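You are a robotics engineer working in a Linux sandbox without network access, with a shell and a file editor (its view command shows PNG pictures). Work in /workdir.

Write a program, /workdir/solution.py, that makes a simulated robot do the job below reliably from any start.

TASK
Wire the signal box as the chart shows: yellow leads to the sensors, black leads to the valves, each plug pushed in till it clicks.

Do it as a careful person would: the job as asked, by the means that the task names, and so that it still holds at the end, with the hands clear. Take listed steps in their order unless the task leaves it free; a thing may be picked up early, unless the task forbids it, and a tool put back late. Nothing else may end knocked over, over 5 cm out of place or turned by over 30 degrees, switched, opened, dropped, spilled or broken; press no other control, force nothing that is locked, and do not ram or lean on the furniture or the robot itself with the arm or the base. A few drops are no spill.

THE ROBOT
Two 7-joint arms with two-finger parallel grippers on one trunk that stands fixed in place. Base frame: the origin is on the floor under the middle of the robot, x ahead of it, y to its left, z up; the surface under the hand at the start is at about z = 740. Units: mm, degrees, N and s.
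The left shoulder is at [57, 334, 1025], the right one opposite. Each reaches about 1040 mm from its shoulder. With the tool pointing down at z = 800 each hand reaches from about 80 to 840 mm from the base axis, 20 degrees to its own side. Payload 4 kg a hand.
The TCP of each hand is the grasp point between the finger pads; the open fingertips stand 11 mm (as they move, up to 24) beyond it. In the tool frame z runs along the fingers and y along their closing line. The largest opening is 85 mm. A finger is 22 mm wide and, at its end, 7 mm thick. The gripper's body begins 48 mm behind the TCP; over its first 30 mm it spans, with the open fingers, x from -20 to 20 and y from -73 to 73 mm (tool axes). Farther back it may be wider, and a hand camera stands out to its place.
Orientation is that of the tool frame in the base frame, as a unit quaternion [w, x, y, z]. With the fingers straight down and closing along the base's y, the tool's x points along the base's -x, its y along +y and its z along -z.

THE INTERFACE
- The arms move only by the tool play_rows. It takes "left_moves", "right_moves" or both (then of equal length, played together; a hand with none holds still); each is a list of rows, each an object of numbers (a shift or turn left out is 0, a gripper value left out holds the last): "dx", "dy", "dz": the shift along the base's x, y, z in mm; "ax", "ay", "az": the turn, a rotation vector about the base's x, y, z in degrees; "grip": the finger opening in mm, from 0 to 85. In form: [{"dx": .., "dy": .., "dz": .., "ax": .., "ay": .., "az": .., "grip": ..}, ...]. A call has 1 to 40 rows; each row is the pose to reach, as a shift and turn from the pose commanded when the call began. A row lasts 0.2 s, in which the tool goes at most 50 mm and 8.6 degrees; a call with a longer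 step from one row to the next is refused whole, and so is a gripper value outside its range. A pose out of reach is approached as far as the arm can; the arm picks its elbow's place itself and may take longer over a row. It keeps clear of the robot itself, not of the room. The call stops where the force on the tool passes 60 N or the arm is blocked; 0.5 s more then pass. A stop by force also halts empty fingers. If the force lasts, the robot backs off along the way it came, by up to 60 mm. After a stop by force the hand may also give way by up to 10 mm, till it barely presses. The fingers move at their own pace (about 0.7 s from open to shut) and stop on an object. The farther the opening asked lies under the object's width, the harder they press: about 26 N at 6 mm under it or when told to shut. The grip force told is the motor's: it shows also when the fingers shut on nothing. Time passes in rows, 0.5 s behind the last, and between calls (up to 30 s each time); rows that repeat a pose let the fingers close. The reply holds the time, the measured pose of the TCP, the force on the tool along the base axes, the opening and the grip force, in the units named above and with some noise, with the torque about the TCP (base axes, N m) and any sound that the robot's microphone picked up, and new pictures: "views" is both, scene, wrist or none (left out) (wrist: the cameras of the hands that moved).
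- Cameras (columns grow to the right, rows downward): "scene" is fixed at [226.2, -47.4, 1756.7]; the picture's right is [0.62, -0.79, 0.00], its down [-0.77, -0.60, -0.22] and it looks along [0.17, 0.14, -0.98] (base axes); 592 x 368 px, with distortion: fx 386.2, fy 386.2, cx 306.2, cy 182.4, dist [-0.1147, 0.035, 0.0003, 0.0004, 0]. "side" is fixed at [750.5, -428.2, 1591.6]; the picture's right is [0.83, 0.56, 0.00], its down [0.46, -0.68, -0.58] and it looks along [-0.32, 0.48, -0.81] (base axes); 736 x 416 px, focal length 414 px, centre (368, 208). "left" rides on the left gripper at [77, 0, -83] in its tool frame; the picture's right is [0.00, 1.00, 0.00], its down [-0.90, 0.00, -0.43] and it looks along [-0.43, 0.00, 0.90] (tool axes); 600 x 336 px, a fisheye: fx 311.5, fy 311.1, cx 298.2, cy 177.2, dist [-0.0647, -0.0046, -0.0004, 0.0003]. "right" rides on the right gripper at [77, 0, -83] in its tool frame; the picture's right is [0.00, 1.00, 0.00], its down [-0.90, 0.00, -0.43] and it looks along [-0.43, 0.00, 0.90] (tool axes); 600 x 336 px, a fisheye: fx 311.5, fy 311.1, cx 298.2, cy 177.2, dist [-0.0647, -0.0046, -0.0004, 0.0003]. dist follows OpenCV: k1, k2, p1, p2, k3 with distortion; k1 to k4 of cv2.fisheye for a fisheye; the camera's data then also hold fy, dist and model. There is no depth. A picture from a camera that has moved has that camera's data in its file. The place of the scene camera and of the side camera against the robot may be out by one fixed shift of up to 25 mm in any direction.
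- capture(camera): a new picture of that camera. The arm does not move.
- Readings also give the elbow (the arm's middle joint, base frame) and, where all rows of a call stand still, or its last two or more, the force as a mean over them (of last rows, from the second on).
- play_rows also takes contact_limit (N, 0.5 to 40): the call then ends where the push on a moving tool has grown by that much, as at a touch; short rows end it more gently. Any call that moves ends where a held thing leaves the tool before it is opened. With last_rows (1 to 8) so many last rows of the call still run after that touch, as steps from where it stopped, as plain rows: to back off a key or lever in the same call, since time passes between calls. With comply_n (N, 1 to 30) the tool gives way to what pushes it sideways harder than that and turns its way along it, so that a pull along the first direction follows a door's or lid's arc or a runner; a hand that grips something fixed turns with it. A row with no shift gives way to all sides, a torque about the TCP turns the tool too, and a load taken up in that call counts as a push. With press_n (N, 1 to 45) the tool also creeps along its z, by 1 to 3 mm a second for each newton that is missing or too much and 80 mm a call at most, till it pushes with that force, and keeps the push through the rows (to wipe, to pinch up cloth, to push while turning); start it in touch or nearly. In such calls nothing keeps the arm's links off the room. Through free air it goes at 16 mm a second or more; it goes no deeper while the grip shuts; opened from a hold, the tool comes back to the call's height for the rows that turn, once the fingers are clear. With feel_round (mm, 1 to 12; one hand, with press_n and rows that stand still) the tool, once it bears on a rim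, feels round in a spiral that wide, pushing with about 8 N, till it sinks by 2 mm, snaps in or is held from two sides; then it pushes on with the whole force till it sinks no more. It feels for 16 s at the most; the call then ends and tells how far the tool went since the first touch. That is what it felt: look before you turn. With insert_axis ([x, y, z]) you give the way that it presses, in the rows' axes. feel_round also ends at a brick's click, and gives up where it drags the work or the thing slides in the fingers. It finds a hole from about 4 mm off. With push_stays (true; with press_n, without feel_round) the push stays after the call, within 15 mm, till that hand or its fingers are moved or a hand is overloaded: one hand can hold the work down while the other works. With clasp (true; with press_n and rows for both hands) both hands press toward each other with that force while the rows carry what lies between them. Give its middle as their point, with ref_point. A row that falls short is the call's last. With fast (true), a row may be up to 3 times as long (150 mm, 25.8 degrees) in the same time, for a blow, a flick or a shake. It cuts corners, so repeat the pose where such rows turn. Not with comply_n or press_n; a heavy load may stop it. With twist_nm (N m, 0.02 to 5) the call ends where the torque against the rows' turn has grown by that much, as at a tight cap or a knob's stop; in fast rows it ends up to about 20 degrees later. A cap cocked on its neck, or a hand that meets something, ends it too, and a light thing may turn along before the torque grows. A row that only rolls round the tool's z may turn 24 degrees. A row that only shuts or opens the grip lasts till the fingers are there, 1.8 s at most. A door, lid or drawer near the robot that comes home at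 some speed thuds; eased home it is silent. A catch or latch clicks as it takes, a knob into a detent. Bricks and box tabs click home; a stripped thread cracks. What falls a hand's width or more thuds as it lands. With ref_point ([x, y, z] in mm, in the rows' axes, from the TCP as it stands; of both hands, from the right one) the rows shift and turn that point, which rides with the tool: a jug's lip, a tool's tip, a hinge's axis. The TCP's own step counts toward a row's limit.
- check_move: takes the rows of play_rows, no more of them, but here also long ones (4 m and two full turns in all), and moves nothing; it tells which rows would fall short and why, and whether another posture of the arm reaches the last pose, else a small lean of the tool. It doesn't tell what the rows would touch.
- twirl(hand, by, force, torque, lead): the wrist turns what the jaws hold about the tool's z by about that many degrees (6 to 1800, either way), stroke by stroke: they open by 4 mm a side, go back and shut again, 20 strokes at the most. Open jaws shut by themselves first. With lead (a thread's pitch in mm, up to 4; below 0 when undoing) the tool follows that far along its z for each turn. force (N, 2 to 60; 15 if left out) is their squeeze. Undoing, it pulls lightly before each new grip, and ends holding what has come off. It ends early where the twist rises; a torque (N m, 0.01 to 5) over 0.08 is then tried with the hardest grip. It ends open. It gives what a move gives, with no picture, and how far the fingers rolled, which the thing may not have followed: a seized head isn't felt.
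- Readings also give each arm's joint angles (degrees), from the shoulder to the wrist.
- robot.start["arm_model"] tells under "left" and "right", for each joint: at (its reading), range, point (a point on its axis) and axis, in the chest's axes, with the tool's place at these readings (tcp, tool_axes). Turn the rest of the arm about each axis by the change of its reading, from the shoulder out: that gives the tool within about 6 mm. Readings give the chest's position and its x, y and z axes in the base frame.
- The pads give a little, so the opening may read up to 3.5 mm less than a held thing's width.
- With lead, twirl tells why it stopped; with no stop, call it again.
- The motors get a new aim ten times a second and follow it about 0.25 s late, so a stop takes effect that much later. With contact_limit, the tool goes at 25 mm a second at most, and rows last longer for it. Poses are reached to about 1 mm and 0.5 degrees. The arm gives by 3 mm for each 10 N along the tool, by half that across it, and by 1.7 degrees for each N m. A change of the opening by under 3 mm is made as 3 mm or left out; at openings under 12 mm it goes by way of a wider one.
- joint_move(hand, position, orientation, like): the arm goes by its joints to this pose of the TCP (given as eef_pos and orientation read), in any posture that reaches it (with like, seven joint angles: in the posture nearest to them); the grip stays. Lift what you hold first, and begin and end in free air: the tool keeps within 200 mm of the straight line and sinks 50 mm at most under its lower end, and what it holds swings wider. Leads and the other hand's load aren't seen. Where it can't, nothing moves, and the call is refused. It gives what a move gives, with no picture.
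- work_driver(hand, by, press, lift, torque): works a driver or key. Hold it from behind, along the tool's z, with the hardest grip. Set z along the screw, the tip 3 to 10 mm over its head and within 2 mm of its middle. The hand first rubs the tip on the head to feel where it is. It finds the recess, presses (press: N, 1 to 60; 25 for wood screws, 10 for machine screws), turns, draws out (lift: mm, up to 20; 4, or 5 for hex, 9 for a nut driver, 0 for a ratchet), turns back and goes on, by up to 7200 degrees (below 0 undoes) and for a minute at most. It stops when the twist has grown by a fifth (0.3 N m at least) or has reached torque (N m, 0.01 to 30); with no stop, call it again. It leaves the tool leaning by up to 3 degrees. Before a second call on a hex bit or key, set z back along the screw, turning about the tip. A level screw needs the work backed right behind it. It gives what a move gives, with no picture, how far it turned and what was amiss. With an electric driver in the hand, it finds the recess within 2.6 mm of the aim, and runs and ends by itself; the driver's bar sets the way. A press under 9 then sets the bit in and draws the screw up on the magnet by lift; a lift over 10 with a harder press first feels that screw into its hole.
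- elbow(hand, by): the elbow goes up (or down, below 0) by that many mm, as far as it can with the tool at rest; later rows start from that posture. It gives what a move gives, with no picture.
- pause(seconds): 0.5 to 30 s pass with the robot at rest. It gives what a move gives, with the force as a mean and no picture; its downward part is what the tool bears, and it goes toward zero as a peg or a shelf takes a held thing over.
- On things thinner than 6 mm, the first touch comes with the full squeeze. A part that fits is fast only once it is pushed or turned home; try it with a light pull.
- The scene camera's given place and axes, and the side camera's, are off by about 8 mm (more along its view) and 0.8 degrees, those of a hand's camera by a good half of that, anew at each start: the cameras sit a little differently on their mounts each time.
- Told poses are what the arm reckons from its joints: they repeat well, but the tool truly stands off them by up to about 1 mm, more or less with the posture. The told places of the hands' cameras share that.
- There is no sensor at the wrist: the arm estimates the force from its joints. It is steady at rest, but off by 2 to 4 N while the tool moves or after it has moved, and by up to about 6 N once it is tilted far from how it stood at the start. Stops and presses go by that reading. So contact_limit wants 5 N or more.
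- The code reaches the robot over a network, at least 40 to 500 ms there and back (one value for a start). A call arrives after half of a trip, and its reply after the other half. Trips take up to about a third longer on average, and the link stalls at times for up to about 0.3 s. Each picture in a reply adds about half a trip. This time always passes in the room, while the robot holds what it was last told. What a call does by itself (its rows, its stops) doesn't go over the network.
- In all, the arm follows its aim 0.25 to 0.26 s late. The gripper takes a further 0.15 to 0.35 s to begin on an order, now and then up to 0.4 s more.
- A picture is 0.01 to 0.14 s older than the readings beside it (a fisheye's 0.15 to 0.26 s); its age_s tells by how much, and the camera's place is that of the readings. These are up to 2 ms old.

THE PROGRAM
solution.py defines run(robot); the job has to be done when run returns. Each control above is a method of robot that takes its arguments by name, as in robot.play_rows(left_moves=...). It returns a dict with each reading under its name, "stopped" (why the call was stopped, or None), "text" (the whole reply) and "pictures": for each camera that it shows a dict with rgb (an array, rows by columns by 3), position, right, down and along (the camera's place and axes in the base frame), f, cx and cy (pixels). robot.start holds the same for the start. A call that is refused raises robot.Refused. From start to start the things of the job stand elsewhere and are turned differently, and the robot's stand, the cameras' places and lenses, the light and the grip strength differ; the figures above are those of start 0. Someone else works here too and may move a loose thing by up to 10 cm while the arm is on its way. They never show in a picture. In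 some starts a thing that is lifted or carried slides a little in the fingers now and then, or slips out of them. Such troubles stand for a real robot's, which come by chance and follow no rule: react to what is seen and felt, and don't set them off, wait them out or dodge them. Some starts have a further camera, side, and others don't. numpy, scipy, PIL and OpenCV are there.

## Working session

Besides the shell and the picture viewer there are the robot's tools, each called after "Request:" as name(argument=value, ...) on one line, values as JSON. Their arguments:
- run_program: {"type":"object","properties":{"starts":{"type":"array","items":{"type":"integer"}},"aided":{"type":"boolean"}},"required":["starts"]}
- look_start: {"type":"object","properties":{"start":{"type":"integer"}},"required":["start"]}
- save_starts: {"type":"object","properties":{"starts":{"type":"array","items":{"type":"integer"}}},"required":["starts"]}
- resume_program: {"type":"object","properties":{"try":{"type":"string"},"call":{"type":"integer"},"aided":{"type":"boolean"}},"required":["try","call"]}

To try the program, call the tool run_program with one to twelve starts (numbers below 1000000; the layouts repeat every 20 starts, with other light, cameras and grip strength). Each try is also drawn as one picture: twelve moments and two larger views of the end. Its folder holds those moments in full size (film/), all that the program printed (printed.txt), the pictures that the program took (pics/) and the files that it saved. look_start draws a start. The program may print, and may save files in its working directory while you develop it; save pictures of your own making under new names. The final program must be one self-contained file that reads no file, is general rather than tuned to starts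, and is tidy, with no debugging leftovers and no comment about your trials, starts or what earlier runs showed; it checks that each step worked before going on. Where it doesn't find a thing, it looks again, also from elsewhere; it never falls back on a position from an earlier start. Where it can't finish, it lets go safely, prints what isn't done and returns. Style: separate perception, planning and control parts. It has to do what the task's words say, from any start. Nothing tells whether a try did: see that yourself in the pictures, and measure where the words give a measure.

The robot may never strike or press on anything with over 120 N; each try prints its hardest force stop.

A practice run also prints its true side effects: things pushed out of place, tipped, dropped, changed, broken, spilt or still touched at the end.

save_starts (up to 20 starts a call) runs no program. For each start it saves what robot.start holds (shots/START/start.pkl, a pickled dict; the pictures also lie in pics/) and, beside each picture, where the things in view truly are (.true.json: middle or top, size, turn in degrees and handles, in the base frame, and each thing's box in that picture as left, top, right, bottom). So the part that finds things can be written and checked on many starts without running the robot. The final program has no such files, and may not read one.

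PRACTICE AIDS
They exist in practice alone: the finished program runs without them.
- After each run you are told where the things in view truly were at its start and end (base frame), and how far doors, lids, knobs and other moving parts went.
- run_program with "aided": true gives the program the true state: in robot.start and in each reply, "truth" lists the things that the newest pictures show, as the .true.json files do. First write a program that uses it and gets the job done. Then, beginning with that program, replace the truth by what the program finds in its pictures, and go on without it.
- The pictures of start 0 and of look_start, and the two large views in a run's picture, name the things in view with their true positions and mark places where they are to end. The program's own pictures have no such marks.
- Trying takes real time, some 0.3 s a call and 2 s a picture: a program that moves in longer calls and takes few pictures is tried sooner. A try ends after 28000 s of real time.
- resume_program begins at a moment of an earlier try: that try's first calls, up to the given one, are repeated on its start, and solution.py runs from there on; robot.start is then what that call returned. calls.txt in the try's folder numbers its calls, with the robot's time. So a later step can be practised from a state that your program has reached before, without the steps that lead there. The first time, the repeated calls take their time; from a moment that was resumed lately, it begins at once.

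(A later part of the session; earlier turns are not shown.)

View /workdir/tmp/a.png

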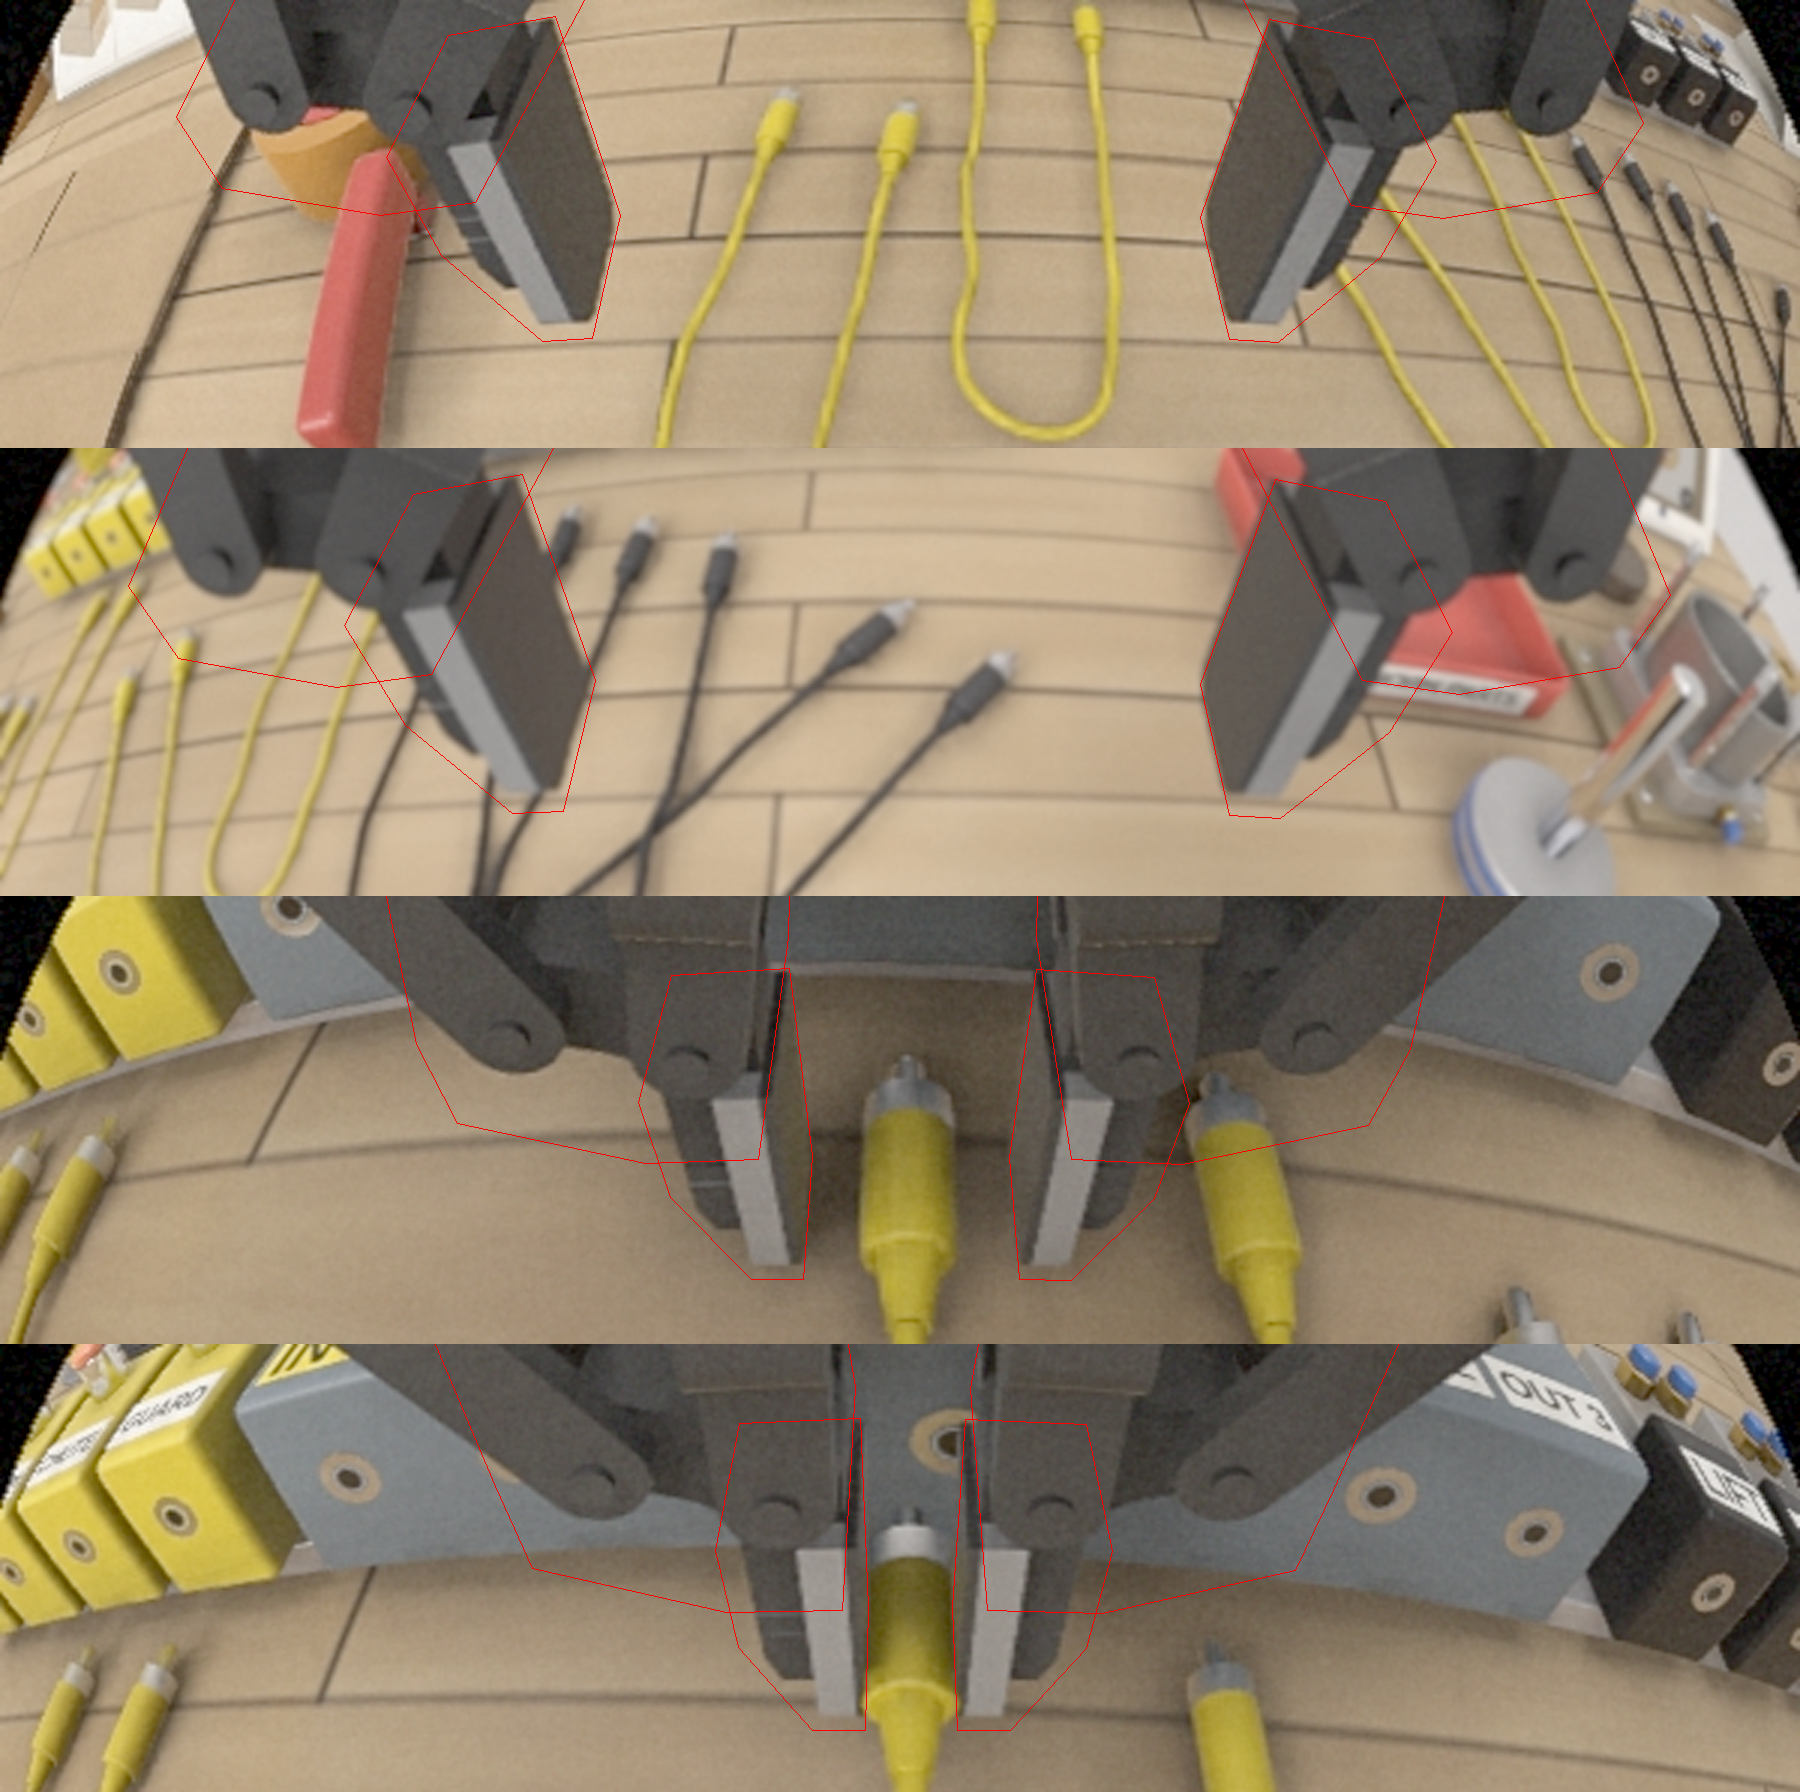

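```bash
cd /workdir && ls && cat lib.py && cat railtest.py && cat caltest.py
```

```text
__pycache__
caltest.py
griptest.py
lib.py
meas.py
meas2.py
meas3.py
pics
railtest.py
runs
shots
show.py
solution.py
start0
summ.py
tmp
up.py
import numpy as np, cv2, pickle, os, math
from scipy.spatial.transform import Rotation as Rot

def quat_R(q): return Rot.from_quat([q[1],q[2],q[3],q[0]]).as_matrix()
DOWN=np.array([[-1,0,0],[0,1,0],[0,0,-1.]])
def tool_R(yaw=0,pitch=0,roll=0):
    # pitch>0: fingers point forward
    return Rot.from_euler('z',yaw,degrees=True).as_matrix()@Rot.from_euler('y',-pitch,degrees=True).as_matrix()@Rot.from_euler('x',roll,degrees=True).as_matrix()@DOWN

class Cam:
    def __init__(s,p):
        s.rgb=p.get('rgb'); s.pos=np.array(p['position'],float)
        s.R=np.array([p['right'],p['down'],p['along']],float)
        s.fx=p['f']; s.fy=p.get('fy',p['f']); s.cx=p['cx']; s.cy=p['cy']
        s.dist=np.array(p['dist'],float) if p.get('dist') is not None else None
        s.model=p.get('model')
    def project(s,P):
        P=np.asarray(P,float); c=(P-s.pos)@s.R.T
        if s.model=='fisheye':
            r=np.hypot(c[...,0],c[...,1])+1e-9; t=np.arctan2(r,c[...,2]); k=s.dist; t2=t*t
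            d=t*(1+t2*(k[0]+t2*(k[1]+t2*(k[2]+t2*k[3]))))
            x=c[...,0]/r*d; y=c[...,1]/r*d
        else:
            x=c[...,0]/c[...,2]; y=c[...,1]/c[...,2]
            if s.dist is not None:
                k1,k2,p1,p2,k3=s.dist; r2=x*x+y*y; g=1+r2*(k1+r2*(k2+r2*k3))
                x,y=x*g+2*p1*x*y+p2*(r2+2*x*x), y*g+p1*(r2+2*y*y)+2*p2*x*y
        return np.stack([s.fx*x+s.cx,s.fy*y+s.cy],-1)
    def ray(s,uv):
        uv=np.asarray(uv,float); x=(uv[...,0]-s.cx)/s.fx; y=(uv[...,1]-s.cy)/s.fy
        d=np.hypot(x,y)+1e-9; t=d.copy(); k=s.dist
        for _ in range(12):
            t2=t*t; t=d/(1+t2*(k[0]+t2*(k[1]+t2*(k[2]+t2*k[3]))))
        c=np.stack([np.sin(t)*x/d,np.sin(t)*y/d,np.cos(t)],-1)
        return c@s.R
    def on_z(s,uv,z):
        r=s.ray(uv); return s.pos+r*((z-s.pos[2])/r[...,2])[...,None]

class Bot:
    def __init__(s,robot):
        s.r=robot; s.last=robot.start; s.n=0; s.log=[]
    def pose(s,h): return np.array(s.last[h+'_eef_pos'],float), quat_R(s.last[h+'_orientation'])
    def rows(s,h,p,R,grip=None,step=45,turn=8,hold=0):
        p0,R0=s.pose(h); p=np.array(p,float)
        rv=np.degrees(Rot.from_matrix(R@R0.T).as_rotvec()); d=p-p0
        n=max(1,int(np.ceil(max(np.linalg.norm(d)/step,np.linalg.norm(rv)/turn))))
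        out=[]
        for i in list(range(1,n+1))+[n]*hold:
            f=i/n; r=dict(dx=d[0]*f,dy=d[1]*f,dz=d[2]*f,ax=rv[0]*f,ay=rv[1]*f,az=rv[2]*f)
            r={k:float(v) for k,v in r.items()}
            if grip is not None: r['grip']=float(grip)
            out.append(r)
        return out
    def play(s,h,rows,**kw):
        s.last=s.r.play_rows(**{h+'_moves':rows},**kw); s.show(h); return s.last
    def show(s,h):
        l=s.last
        print("t=%.1f"%l["time"],h[0],l[h+"_eef_pos"],np.round(np.degrees(Rot.from_matrix(quat_R(l[h+"_orientation"])@DOWN.T).as_rotvec()),1),"F",l.get(h+"_mean force",l[h+"_wrist_force"]),"T",l[h+"_torque"],"w",l[h+"_width"],"g",l[h+"_grip_force"],l["stopped"] or "",{k:v for k,v in l.items() if not(k.startswith(("left","right","chest")) or k in("time","text","pictures","stopped","truth","arm_model","taken"))} or "")
    def go(s,h,p,R,grip=None,step=45,turn=8,hold=0,**kw):
        return s.play(h,s.rows(h,p,R,grip,step,turn,hold),**kw)
    def snap(s,cam,name=None):
        r=s.r.capture(camera=cam); p=r['pictures'][cam]
        name=name or 'shot%03d'%s.n; s.n+=1
        d=dict(p); d['state']={k:v for k,v in r.items() if k not in('pictures',)}
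        pickle.dump(d,open(name+'.pkl','wb')); cv2.imwrite(name+'.png',p['rgb'][...,::-1])
        return Cam(p)

def rect(cam,o,u,v,w,h,s,ticks=True):
    a,b=np.meshgrid(np.arange(int(w*s))/s,np.arange(int(h*s))/s)
    P=np.array(o)+a[...,None]*np.array(u)+b[...,None]*np.array(v)
    uv=cam.project(P).astype(np.float32)
    im=cv2.remap(cam.rgb[...,::-1].copy(),uv[...,0],uv[...,1],cv2.INTER_CUBIC)
    if ticks:
        for k in range(0,w,10): cv2.line(im,(int(k*s),0),(int(k*s),14 if k%50==0 else 6),(0,0,255),1)
        for k in range(0,h,10): cv2.line(im,(0,int(k*s)),(14 if k%50==0 else 6,int(k*s)),(0,0,255),1)
    return im
def load_pic(path):
    import json
    d=json.load(open(path[:-4]+'.json')); d['rgb']=cv2.imread(path)[...,::-1].copy(); return d

class Bot2(Bot):
    """tracks the commanded pose"""
    def __init__(s,robot,cmd=None):
        super().__init__(robot); s.cmd={h:Bot.pose(s,h) for h in('left','right') if h+'_eef_pos' in s.last}; s.quiet=False
        if cmd: s.cmd.update(cmd)
    def pose(s,h): return s.cmd[h]
    def play(s,h,rows,**kw):
        s.last=s.r.play_rows(**{h+'_moves':rows},**kw)
        if not s.quiet: s.show(h)
        if s.last['stopped']: s.cmd[h]=Bot.pose(s,h)
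        else:
            r=rows[-1]; p,R=s.cmd[h]
            s.cmd[h]=(p+np.array([r.get(k,0) for k in('dx','dy','dz')]),Rot.from_rotvec([r.get(k,0) for k in('ax','ay','az')],degrees=True).as_matrix()@R)
        return s.last
from lib import *
SOCK=np.array([330,280,230,180,120,80,40,0,-40,-80,-120,-190,-250,-310.])
def top_template(s):
    # rows: depth behind the face from 70 to 0, columns: y from +360 to -340
    d,y=np.meshgrid(np.arange(66,0,-s),np.arange(356,-336,-s),indexing='ij')
    im=np.zeros(d.shape+(3,),np.float32); m=np.zeros(d.shape,np.float32)
    def paint(sel,c): im[sel]=c; m[sel]=1
    paint((abs(y)<141)&(d<64),(90,100,112))
    for i,c in enumerate(SOCK):
        near=abs(y-c)
        if i<4: paint((near<20)&(d<32),(190,165,40))
        if i>10: paint((near<20)&(d<30),(30,30,30))
        paint((near<18.5)&(d>4)&(d<20),(170,150,45) if 4<=i<8 else (180,178,172))
    return im,m
def feat(im):
    im=np.log(im.astype(np.float32)+12)
    return np.stack([im.mean(-1),2*(im[...,1]-im[...,2]),2*(im[...,0]-im[...,1])],-1)
def coarse(cams):
    s=2.0; T,M=top_template(s); T=feat(T)
    best=(-1,)
    for yaw in np.arange(-12,12.1,1.5):
        R=Rot.from_euler('z',yaw,degrees=True).as_matrix()
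        X,Y=np.meshgrid(np.arange(950,420,-s),np.arange(620,-600,-s),indexing='ij')
        P=np.stack([X,Y,np.full_like(X,805)],-1)@R.T
        ims=[];ws=[]
        for c in cams:
            uv=c.project(P).astype(np.float32)
            ims.append(cv2.remap(c.rgb,uv[...,0],uv[...,1],cv2.INTER_LINEAR,borderMode=cv2.BORDER_REPLICATE)); ws.append(abs(P[...,1]-c.pos[1]))
        k=np.argmin(ws,0); im=np.take_along_axis(np.array(ims),k[None,...,None],0)[0]
        r=cv2.matchTemplate(feat(im),T,cv2.TM_CCOEFF_NORMED,mask=M); r[~np.isfinite(r)]=-1
        i,j=np.unravel_index(r.argmax(),r.shape)
        if r[i,j]>best[0]: best=(r[i,j],R@np.array([X[i,j]-66,Y[i,j]-356,0]),yaw)
    return best
if __name__=='__main__':
    import time
    for i in range(20):
        s=pickle.load(open(f'shots/{i}/start.pkl','rb')); t=time.time()
        b=coarse([Cam(s['pictures'][h]) for h in('left','right')]); print(i,np.round(b[0],2),np.round(b[1]),b[2],round(time.time()-t,1))
from lib import *
from railtest import SOCK
from scipy.optimize import least_squares
import sys, copy
MOUNT_P=np.array([77,0,-83.]); a=np.radians(25.5)
MOUNT_R=np.array([[0,1,0],[-np.cos(a),0,-np.sin(a)],[-np.sin(a),0,np.cos(a)]])
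def sock_pos(rail):
    x,y,z,yaw=rail[:4]
    return np.stack([x-np.sin(yaw)*SOCK,y+np.cos(yaw)*SOCK,np.full(14,z)],-1)
S=0.5
g=np.arange(-10.5,10.51,S); rr=np.hypot(*np.meshgrid(g,g))
edges=[-1,3.0,4.0,7.5,10.2]
ZON=[np.clip((rr-lo)/S+.5,0,1)*np.clip((hi-rr)/S+.5,0,1) for lo,hi in zip(edges,edges[1:])]
ZON=[z.astype(np.float32) for z in ZON]
def find_socket(cam,P,yaw,search):
    t=np.arange(-10.5-search,10.51+search,S); A,B=np.meshgrid(t,t)
    side=np.array([-np.sin(yaw),np.cos(yaw),0]); Q=P+A[...,None]*side+B[...,None]*np.array([0,0,1.])
    uv=cam.project(Q).astype(np.float32)
    c=cam.project(P)
    if not(8<c[0]<592 and 8<c[1]<328): return None
    im=np.sqrt(cv2.remap(cam.rgb.astype(np.float32),uv[...,0],uv[...,1],cv2.INTER_LINEAR,borderMode=cv2.BORDER_REPLICATE))
    def corr(img,k): 
        n=k.shape[0]//2
        return cv2.filter2D(img,-1,k)[n:-n,n:-n]
    allz=sum(ZON); N=allz.sum(); mean=corr(im,allz)/N
    tot=corr((im**2).sum(-1),allz)-N*(mean**2).sum(-1)
    ms=[corr(im,z)/z.sum() for z in ZON]
    btw=sum(z.sum()*((m-mean)**2).sum(-1) for z,m in zip(ZON,ms))
    r2=btw/(tot+N*0.02)
    r2=np.where(ms[2].sum(-1)>ms[0].sum(-1)+1,r2,0)
    i,j=np.unravel_index(r2.argmax(),r2.shape)
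    if not(0<i<r2.shape[0]-1 and 0<j<r2.shape[1]-1): return None
    def sub(a,b,c): return 0.5*(a-c)/(a-2*b+c-1e-9)
    di=sub(*btw[i-1:i+2,j]) ; dj=sub(*btw[i,j-1:j+2])
    di=sub(*r2[i-1:i+2,j]) ; dj=sub(*r2[i,j-1:j+2])
    return cam.project(P+(-search+(j+dj)*S)*side+np.array([0,0,-search+(i+di)*S])),r2[i,j]
def corrected(d,he,mode):
    c=Cam(d['pic'])
    if mode=='tcp':
        Rt=c.R.T@MOUNT_R
        c.pos=np.array(d['pos'])+Rt@MOUNT_P
    c.pos=c.pos+c.R.T@he[3:]; c.R=Rot.from_rotvec(he[:3]).as_matrix()@c.R
    return c
def solve(D,o,mode,free=False,verbose=True):
    p=np.zeros(16+(42 if free else 0)); p[:4]=[o[0],o[1],782,0]
    he=lambda p,d:p[4:10] if d['hand']=='left' else p[10:16]
    def socks(p): return sock_pos(p)+(p[16:].reshape(14,3) if free else 0)
    for search in (12,4,2):
        obs=[]
        for k,d in enumerate(D):
            c=corrected(d,he(p,d),mode); P=socks(p); ids=[];uv=[];w=[]
            for i in range(14):
                v=P[i]-c.pos; dist=np.linalg.norm(v)
                if dist>330 or v[0]/dist<0.4: continue
                r=find_socket(c,P[i],p[3],search)
                if r is not None and r[1]>0.55: ids.append(i);uv.append(r[0]);w.append(r[1])
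            if ids: obs.append((d,ids,np.array(uv),w))
        def res(p):
            P=socks(p)
            return np.concatenate([(corrected(d,he(p,d),mode).project(P[ids])-uv).ravel() for d,ids,uv,w in obs]+[p[4:7]/.01*.3,p[7:10]/5*.3,p[10:13]/.01*.3,p[13:16]/5*.3,p[16:]/2])
        s=least_squares(res,p,loss='soft_l1',f_scale=.7,x_scale='jac'); p=s.x
    r=res(p)[:2*sum(len(o[1]) for o in obs)]
    if verbose:
        print(mode,len(r)//2,'rms',np.round(np.sqrt(np.mean(r**2)),2),'rail',np.round(p[:3],2),np.round(np.degrees(p[3]),2),'L',np.round(np.degrees(p[4:7]),2),np.round(p[7:10],2),'R',np.round(np.degrees(p[10:13]),2),np.round(p[13:16],2))
        if free: print(np.round(p[16:].reshape(14,3).T,1))
    return p,obs
if __name__=='__main__':
  for s in (0,4,9,12):
    d=pickle.load(open(f'runs/006_start{s}/data.pkl','rb'))
    D=[x for x in d['data'] if x['tag'] in('cal','label')]
    for mode in('cam','tcp'): p,obs=solve(D,d['o'],mode)
    solve(D,d['o'],'cam',True)
    print(np.round([Cam(x['pic']).pos-x['pos']-Cam(x['pic']).R.T@MOUNT_R@MOUNT_P for x in D],1).T)
```

```bash
cd /workdir && cat solution.py && cat griptest.py && cat up.py show.py summ.py && ls runs && ls shots/0 shots/0/pics
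```

```text
import sys; sys.path.insert(0,'/workdir')
from lib import *
def plug(b):
    r=b.r.capture(camera='left')
    return [ (t['centre'],t.get('yaw'),t.get('tilt')) for t in r['truth'] if 'plug' in t['name'] and t['centre'][2]>760]
def run(robot):
    b=Bot2(robot); h='left'; b.quiet=True
    for dy,dz in [(0,0),(1,0),(-1,0),(1.5,0),(-1.5,0),(2,0),(-2,0),(0,1),(0,-1),(0,1.5),(0,-1.5),(0,2),(0,-2),(0,2.5),(0,-2.5)]:
        p=np.array([552,-10+dy,800.5+dz])
        b.go(h,p,tool_R(0),hold=1); p0=b.last[h+'_eef_pos']; f0=np.array(b.last[h+'_wrist_force'])
        b.go(h,p+[9.5,0,0],tool_R(0),step=2,hold=2)
        print((dy,dz),p0,b.last[h+'_eef_pos'],np.round(b.last[h+'_mean force']-f0,1),b.last.get('heard'))
        b.go(h,p-[3,0,0],tool_R(0))
    print(plug(b))
    for pitch in (0,3,-3,6,-6,9,-9):
        R=tool_R(0,pitch); tip=np.array([-26.2,0,18.5])
        b.go(h,np.array([578,-10,782])-R@tip,R,hold=1)
        for k in range(6):
            b.go(h,b.cmd[h][0]+[13 if k==0 else 3,0,0],R,step=2,hold=1)
            print(pitch,np.round(b.last[h+'_eef_pos']+quat_R(b.last[h+'_orientation'])@tip,1),b.last[h+'_wrist_force'],b.last.get('heard'))
            if b.last.get('heard'): break
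        print(plug(b))
        b.cmd[h]=(b.cmd[h][0],R)
        for k in range(12):
            b.go(h,b.cmd[h][0]+[-3,0,0],R,step=2,hold=1)
            if pitch==0: print('  pull',b.last[h+'_eef_pos'],b.last[h+'_wrist_force'],b.last.get('heard'))
            if b.last[h+'_eef_pos'][0]<553: break
        print(plug(b),b.last[h+'_eef_pos'],b.last[h+'_width'])
from caltest import *
import itertools
def tip(w): return 24.3-13.3*(w/85)**2.6
def parts(w):
    t=tip(w); h=w/2
    out=[]
    for s in(1,-1):
        out.append([(x,s*y,z) for x in(-11,11) for y,z in((h,t),(h+7.5,t),(h,t-38),(h+15,t-20),(h+15,t-38))])
        out.append([(x,s*y,z) for x in(-19,19) for y,z in((h+1,t-37),(h+13,t-37),(12,-75),(h+32,t-46),(h+32,t-58),(40,-75))])
    return out
ims=[]
d=pickle.load(open('runs/006_start0/data.pkl','rb')); D=[x for x in d['data'] if x['tag'] in('cal','label')]
p,_=solve(D,d['o'],'tcp')
items=[(d['data'][1],p[4:10],85),(d['data'][16],p[10:16],85)]
for f,w in(('shot002',30),('shot004',12.8)):
    items.append((dict(pic=pickle.load(open(f'runs/003_start0/{f}.pkl','rb')),pos=[0,0,0]),p[4:10],w))
for x,he,w in items:
    c=corrected(x,he,'tcp'); Rt=Cam(x['pic']).R.T@MOUNT_R
    im=cv2.resize(c.rgb[...,::-1],None,fx=3,fy=3,interpolation=cv2.INTER_CUBIC); im=(255*(im/255.)**.6).astype(np.uint8)
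    for q in parts(w):
        uv=c.project(np.array(x['pos'])+np.array(q)@Rt.T)
        cv2.polylines(im,[cv2.convexHull(((uv+.5)*3-.5).astype(np.int32))],True,(0,0,255),1)
    ims.append(im[560:][::-1,::-1])
cv2.imwrite('tmp/a.png',np.vstack(ims))
import sys, cv2, numpy as np
# usage: up.py out scale [rot180] file[:x0,y0,x1,y1] ...
out=sys.argv[1]; s=float(sys.argv[2]); files=sys.argv[3:]
rot=False; cols=1
while files[0].startswith('-'):
    if files[0]=='-r': rot=True
    elif files[0].startswith('-c'): cols=int(files[0][2:])
    files=files[1:]
ims=[]
for f in files:
    box=None
    if ':' in f:
        f,b=f.split(':'); box=list(map(int,b.split(',')))
    im=cv2.imread(f)
    if box: im=im[box[1]:box[3],box[0]:box[2]]
    if rot: im=im[::-1,::-1]
    im=cv2.resize(im,None,fx=s,fy=s,interpolation=cv2.INTER_CUBIC)
    ims.append(im)
H=max(i.shape[0] for i in ims); W=max(i.shape[1] for i in ims)
rows=(len(ims)+cols-1)//cols
o=np.zeros((H*rows,W*cols,3),np.uint8)
for k,i in enumerate(ims):
    r,c=divmod(k,cols); o[r*H:r*H+i.shape[0],c*W:c*W+i.shape[1]]=i
cv2.imwrite(out,o)
import sys,pickle,cv2,numpy as np
d=pickle.load(open(sys.argv[1],'rb'))['data']; s=float(sys.argv[2]); cols=int(sys.argv[3])
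idx=[int(a) for a in sys.argv[4:]]
ims=[cv2.resize(d[i]['pic']['rgb'][::-1,::-1,::-1],None,fx=s,fy=s,interpolation=cv2.INTER_CUBIC) for i in idx]
while len(ims)%cols: ims.append(ims[0]*0)
cv2.imwrite('tmp/a.png',np.vstack([np.hstack(ims[i:i+cols]) for i in range(0,len(ims),cols)]))
import pickle, json, glob, numpy as np
for s in range(20):
    d=pickle.load(open(f'shots/{s}/start.pkl','rb'))
    th={}
    for f in glob.glob(f'shots/{s}/pics/*.true.json'):
        for t in json.load(open(f))['things']:
            th[(t['name'],tuple(t['centre']))]=t
    names=sorted(set(k[0] for k in th))
    print(s, d['left_eef_pos'], d['right_eef_pos'], d['left_orientation'], d['chest position'], list(d['pictures']), names)
    for c,p in d['pictures'].items():
        print('    ',c,p['rgb'].shape,p['f'],p['cx'],p['cy'],p.get('dist'),p['position'])
    pl=sorted([t for t in th.values() if 'plug' in t['name']],key=lambda t:-t['centre'][1])
    print('   ',' '.join(f"{t['name'][0]}({t['centre'][0]:.0f},{t['centre'][1]:.0f},{t['centre'][2]:.0f};{t['yaw']:.0f})" for t in pl))
002_start0
003_start0
004_start0
005_start0
006_start0
006_start12
006_start4
006_start9
007_start0
shots/0:
pics
start.pkl

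shots/0/pics:
000_left.json
000_left.png
000_left.true.json
000_right.json
000_right.png
000_right.true.json
000_scene.json
000_scene.png
000_scene.true.json
000_side.json
000_side.png
000_side.true.json
```

View /workdir/start0/pics/000_scene.png

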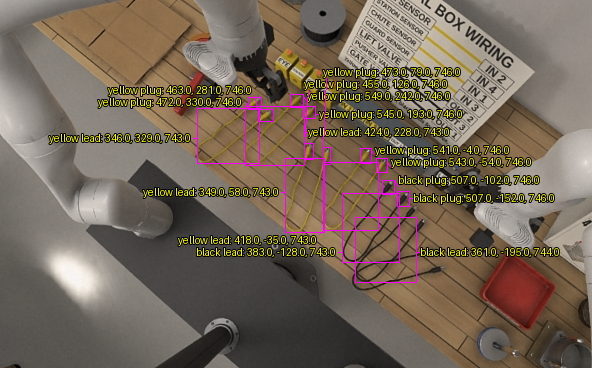

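```bash
cd /workdir && python show.py runs/006_start0/data.pkl 1.5 2 0 15 1 2 3 4 && python - <<'E'
import pickle,json
d=pickle.load(open('runs/006_start0/data.pkl','rb'))
print(d['o']); x=d['data'][0]; print(x['pos'],x['quat'],{k:v for k,v in x['pic'].items() if k!='rgb'}); print(x['truth'])
s=pickle.load(open('shots/0/start.pkl','rb')); print(s.keys()); print(s['arm_model'])
E
```

```text
[582. -10.   0.]
[319.0, 190.2, 1056.3] [0.001, 0.0, 1.0, 0.001] {'position': array([ 243. ,  189.6, 1139.9]), 'right': array([1.2e-03, 1.0e+00, 2.0e-04]), 'down': array([ 0.9018, -0.0012,  0.4322]), 'along': array([ 4.322e-01, -4.000e-04, -9.018e-01]), 'f': 311.5, 'cx': 298.2, 'cy': 177.2, 'fy': 311.1, 'dist': array([-0.0647, -0.0046, -0.0004,  0.0003]), 'model': 'fisheye', 'age_s': 0.159}
[{'name': 'yellow lead', 'centre': [346.0, 329.0, 743.0], 'corners': [[270.0, 366.0, 742.0], [255.0, 333.0, 742.0], [442.0, 285.0, 746.0], [451.0, 334.0, 746.0]], 'top_z': 746.0}, {'name': 'yellow plug', 'centre': [472.0, 330.0, 746.0], 'size': [13.0, 13.0, 48.0], 'yaw': -101.0, 'tilt': 90, 'foot_top_z': [740.0, 753.0]}, {'name': 'yellow plug', 'centre': [463.0, 281.0, 746.0], 'size': [13.0, 13.0, 48.0], 'yaw': -101.0, 'tilt': 90, 'foot_top_z': [740.0, 753.0]}, {'name': 'yellow lead', 'centre': [424.0, 228.0, 743.0], 'corners': [[344.0, 256.0, 742.0], [333.0, 221.0, 742.0], [524.0, 194.0, 746.0], [528.0, 244.0, 746.0]], 'top_z': 746.0}, {'name': 'yellow plug', 'centre': [549.0, 242.0, 746.0], 'size': [13.0, 13.0, 48.0], 'yaw': -95.0, 'tilt': 90, 'foot_top_z': [740.0, 753.0]}, {'name': 'yellow plug', 'centre': [545.0, 193.0, 746.0], 'size': [13.0, 13.0, 48.0], 'yaw': -95.0, 'tilt': 90, 'foot_top_z': [740.0, 753.0]}, {'name': 'yellow lead', 'centre': [349.0, 58.0, 743.0], 'corners': [[435.0, 118.0,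 746.0], [262.0, 43.0, 742.0], [275.0, 10.0, 742.0], [453.0, 71.0, 746.0]], 'top_z': 746.0}, {'name': 'yellow plug', 'centre': [455.0, 126.0, 746.0], 'size': [13.0, 13.0, 48.0], 'yaw': -69.0, 'tilt': 90, 'foot_top_z': [740.0, 753.0]}, {'name': 'yellow plug', 'centre': [473.0, 79.0, 746.0], 'size': [13.0, 13.0, 48.0], 'yaw': -69.0, 'tilt': 90, 'foot_top_z': [740.0, 753.0]}, {'name': 'yellow lead', 'centre': [418.0, -35.0, 743.0], 'corners': [[519.0, -5.0, 746.0], [331.0, -22.0, 742.0], [333.0, -58.0, 742.0], [521.0, -55.0, 746.0]], 'top_z': 746.0}, {'name': 'yellow plug', 'centre': [541.0, -4.0, 746.0], 'size': [13.0, 13.0, 48.0], 'yaw': -87.0, 'tilt': 90, 'foot_top_z': [740.0, 753.0]}, {'name': 'yellow plug', 'centre': [543.0, -54.0, 746.0], 'size': [13.0, 13.0, 48.0], 'yaw': -87.0, 'tilt': 90, 'foot_top_z': [740.0, 753.0]}, {'name': 'black lead', 'centre': [383.0, -128.0, 743.0], 'corners': [[485.0, -102.0, 746.0], [295.0, -115.0, 742.0], [296.0, -146.0, 742.0], [485.0, -152.0, 746.0]], 'top_z': 746.0}, {'name': 'black plug', 'centre': [507.0, -102.0, 746.0], 'size': [13.0, 13.0, 48.0], 'yaw': -90.0, 'tilt': 90, 'foot_top_z': [740.0, 753.0]}, {'name': 'black plug', 'centre': [507.0, -152.0, 746.0], 'size': [13.0, 13.0, 48.0], 'yaw': -90.0, 'tilt': 90, 'foot_top_z': [740.0, 753.0]}, {'name': 'black lead', 'centre': [361.0, -195.0, 744.0], 'corners': [[279.0, -166.0, 742.0], [274.0, -200.0, 743.0], [455.0, -228.0, 746.0], [470.0, -187.0, 746.0]], 'top_z': 747.0}]
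dict_keys(['stopped', 'text', 'time', 'left_eef_pos', 'left_orientation', 'left_wrist_force', 'left_torque', 'left_width', 'left_grip_force', 'left_joint angles', 'left_elbow', 'right_eef_pos', 'right_orientation', 'right_wrist_force', 'right_torque', 'right_width', 'right_grip_force', 'right_joint angles', 'right_elbow', 'chest position', 'chest axes', 'pictures', 'arm_model'])
{'left': {'at': [-36.11, 22.65, -80.19, 84.33, 22.35, 91.43, 137.34], 'range': [[-175.0, 175.0], [-126.0, 126.0], [-175.0, 175.0], [2.0, 145.0], [-175.0, 175.0], [-117.0, 117.0], [-175.0, 175.0]], 'point': [[60.0, 330.0, -128.4], [56.8, 334.3, 0.0], [118.5, 387.2, 194.2], [179.9, 430.7, 390.7], [329.1, 285.2, 398.5], [406.9, 213.3, 401.3], [406.9, 213.2, 233.8]], 'axis': [[0.0, 0.0, -1.0], [-0.5894, 0.8079, 0.0], [0.3111, 0.227, 0.9229], [0.6342, 0.6736, -0.3795], [0.7351, -0.6775, 0.0258], [0.6777, 0.7353, 0.0007], [0.0011, 0.0, -1.0]], 'slides': [False, False, False, False, False, False, False], 'tcp': [407.1, 213.2, 91.8], 'tool_axes': [[-1.0, 0.0, -0.0011], [0.0, 1.0, 0.0], [0.0011, 0.0, -1.0]]}, 'right': {'at': [-28.56, 30.21, -67.35, 79.56, 27.69, 88.0, 143.28], 'range': [[-175.0, 175.0], [-126.0, 126.0], [-175.0, 175.0], [2.0, 145.0], [-175.0, 175.0], [-117.0, 117.0], [-175.0, 175.0]], 'point': [[60.0, -330.0, -128.4], [57.4, -334.7, 0.0], [147.3, -390.9, 181.8], [237.0, -436.9, 366.6], [400.8, -307.9, 362.5], [485.6, -244.5, 358.9], [485.6, -244.3, 191.4]], 'axis': [[0.0, 0.0, 1.0], [0.4781, 0.8783, 0.0], [-0.4419, 0.2405, -0.8642], [-0.5163, 0.7196, 0.4643], [-0.8015, -0.597, 0.034], [-0.5974, 0.802, -0.0002], [-0.0009, -0.0004, 1.0]], 'slides': [False, False, False, False, False, False, False], 'tcp': [485.8, -244.3, 49.4], 'tool_axes': [[-1.0, 0.0006, -0.0009], [0.0006, 1.0, 0.0004], [0.0009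, 0.0004, -1.0]]}}
```

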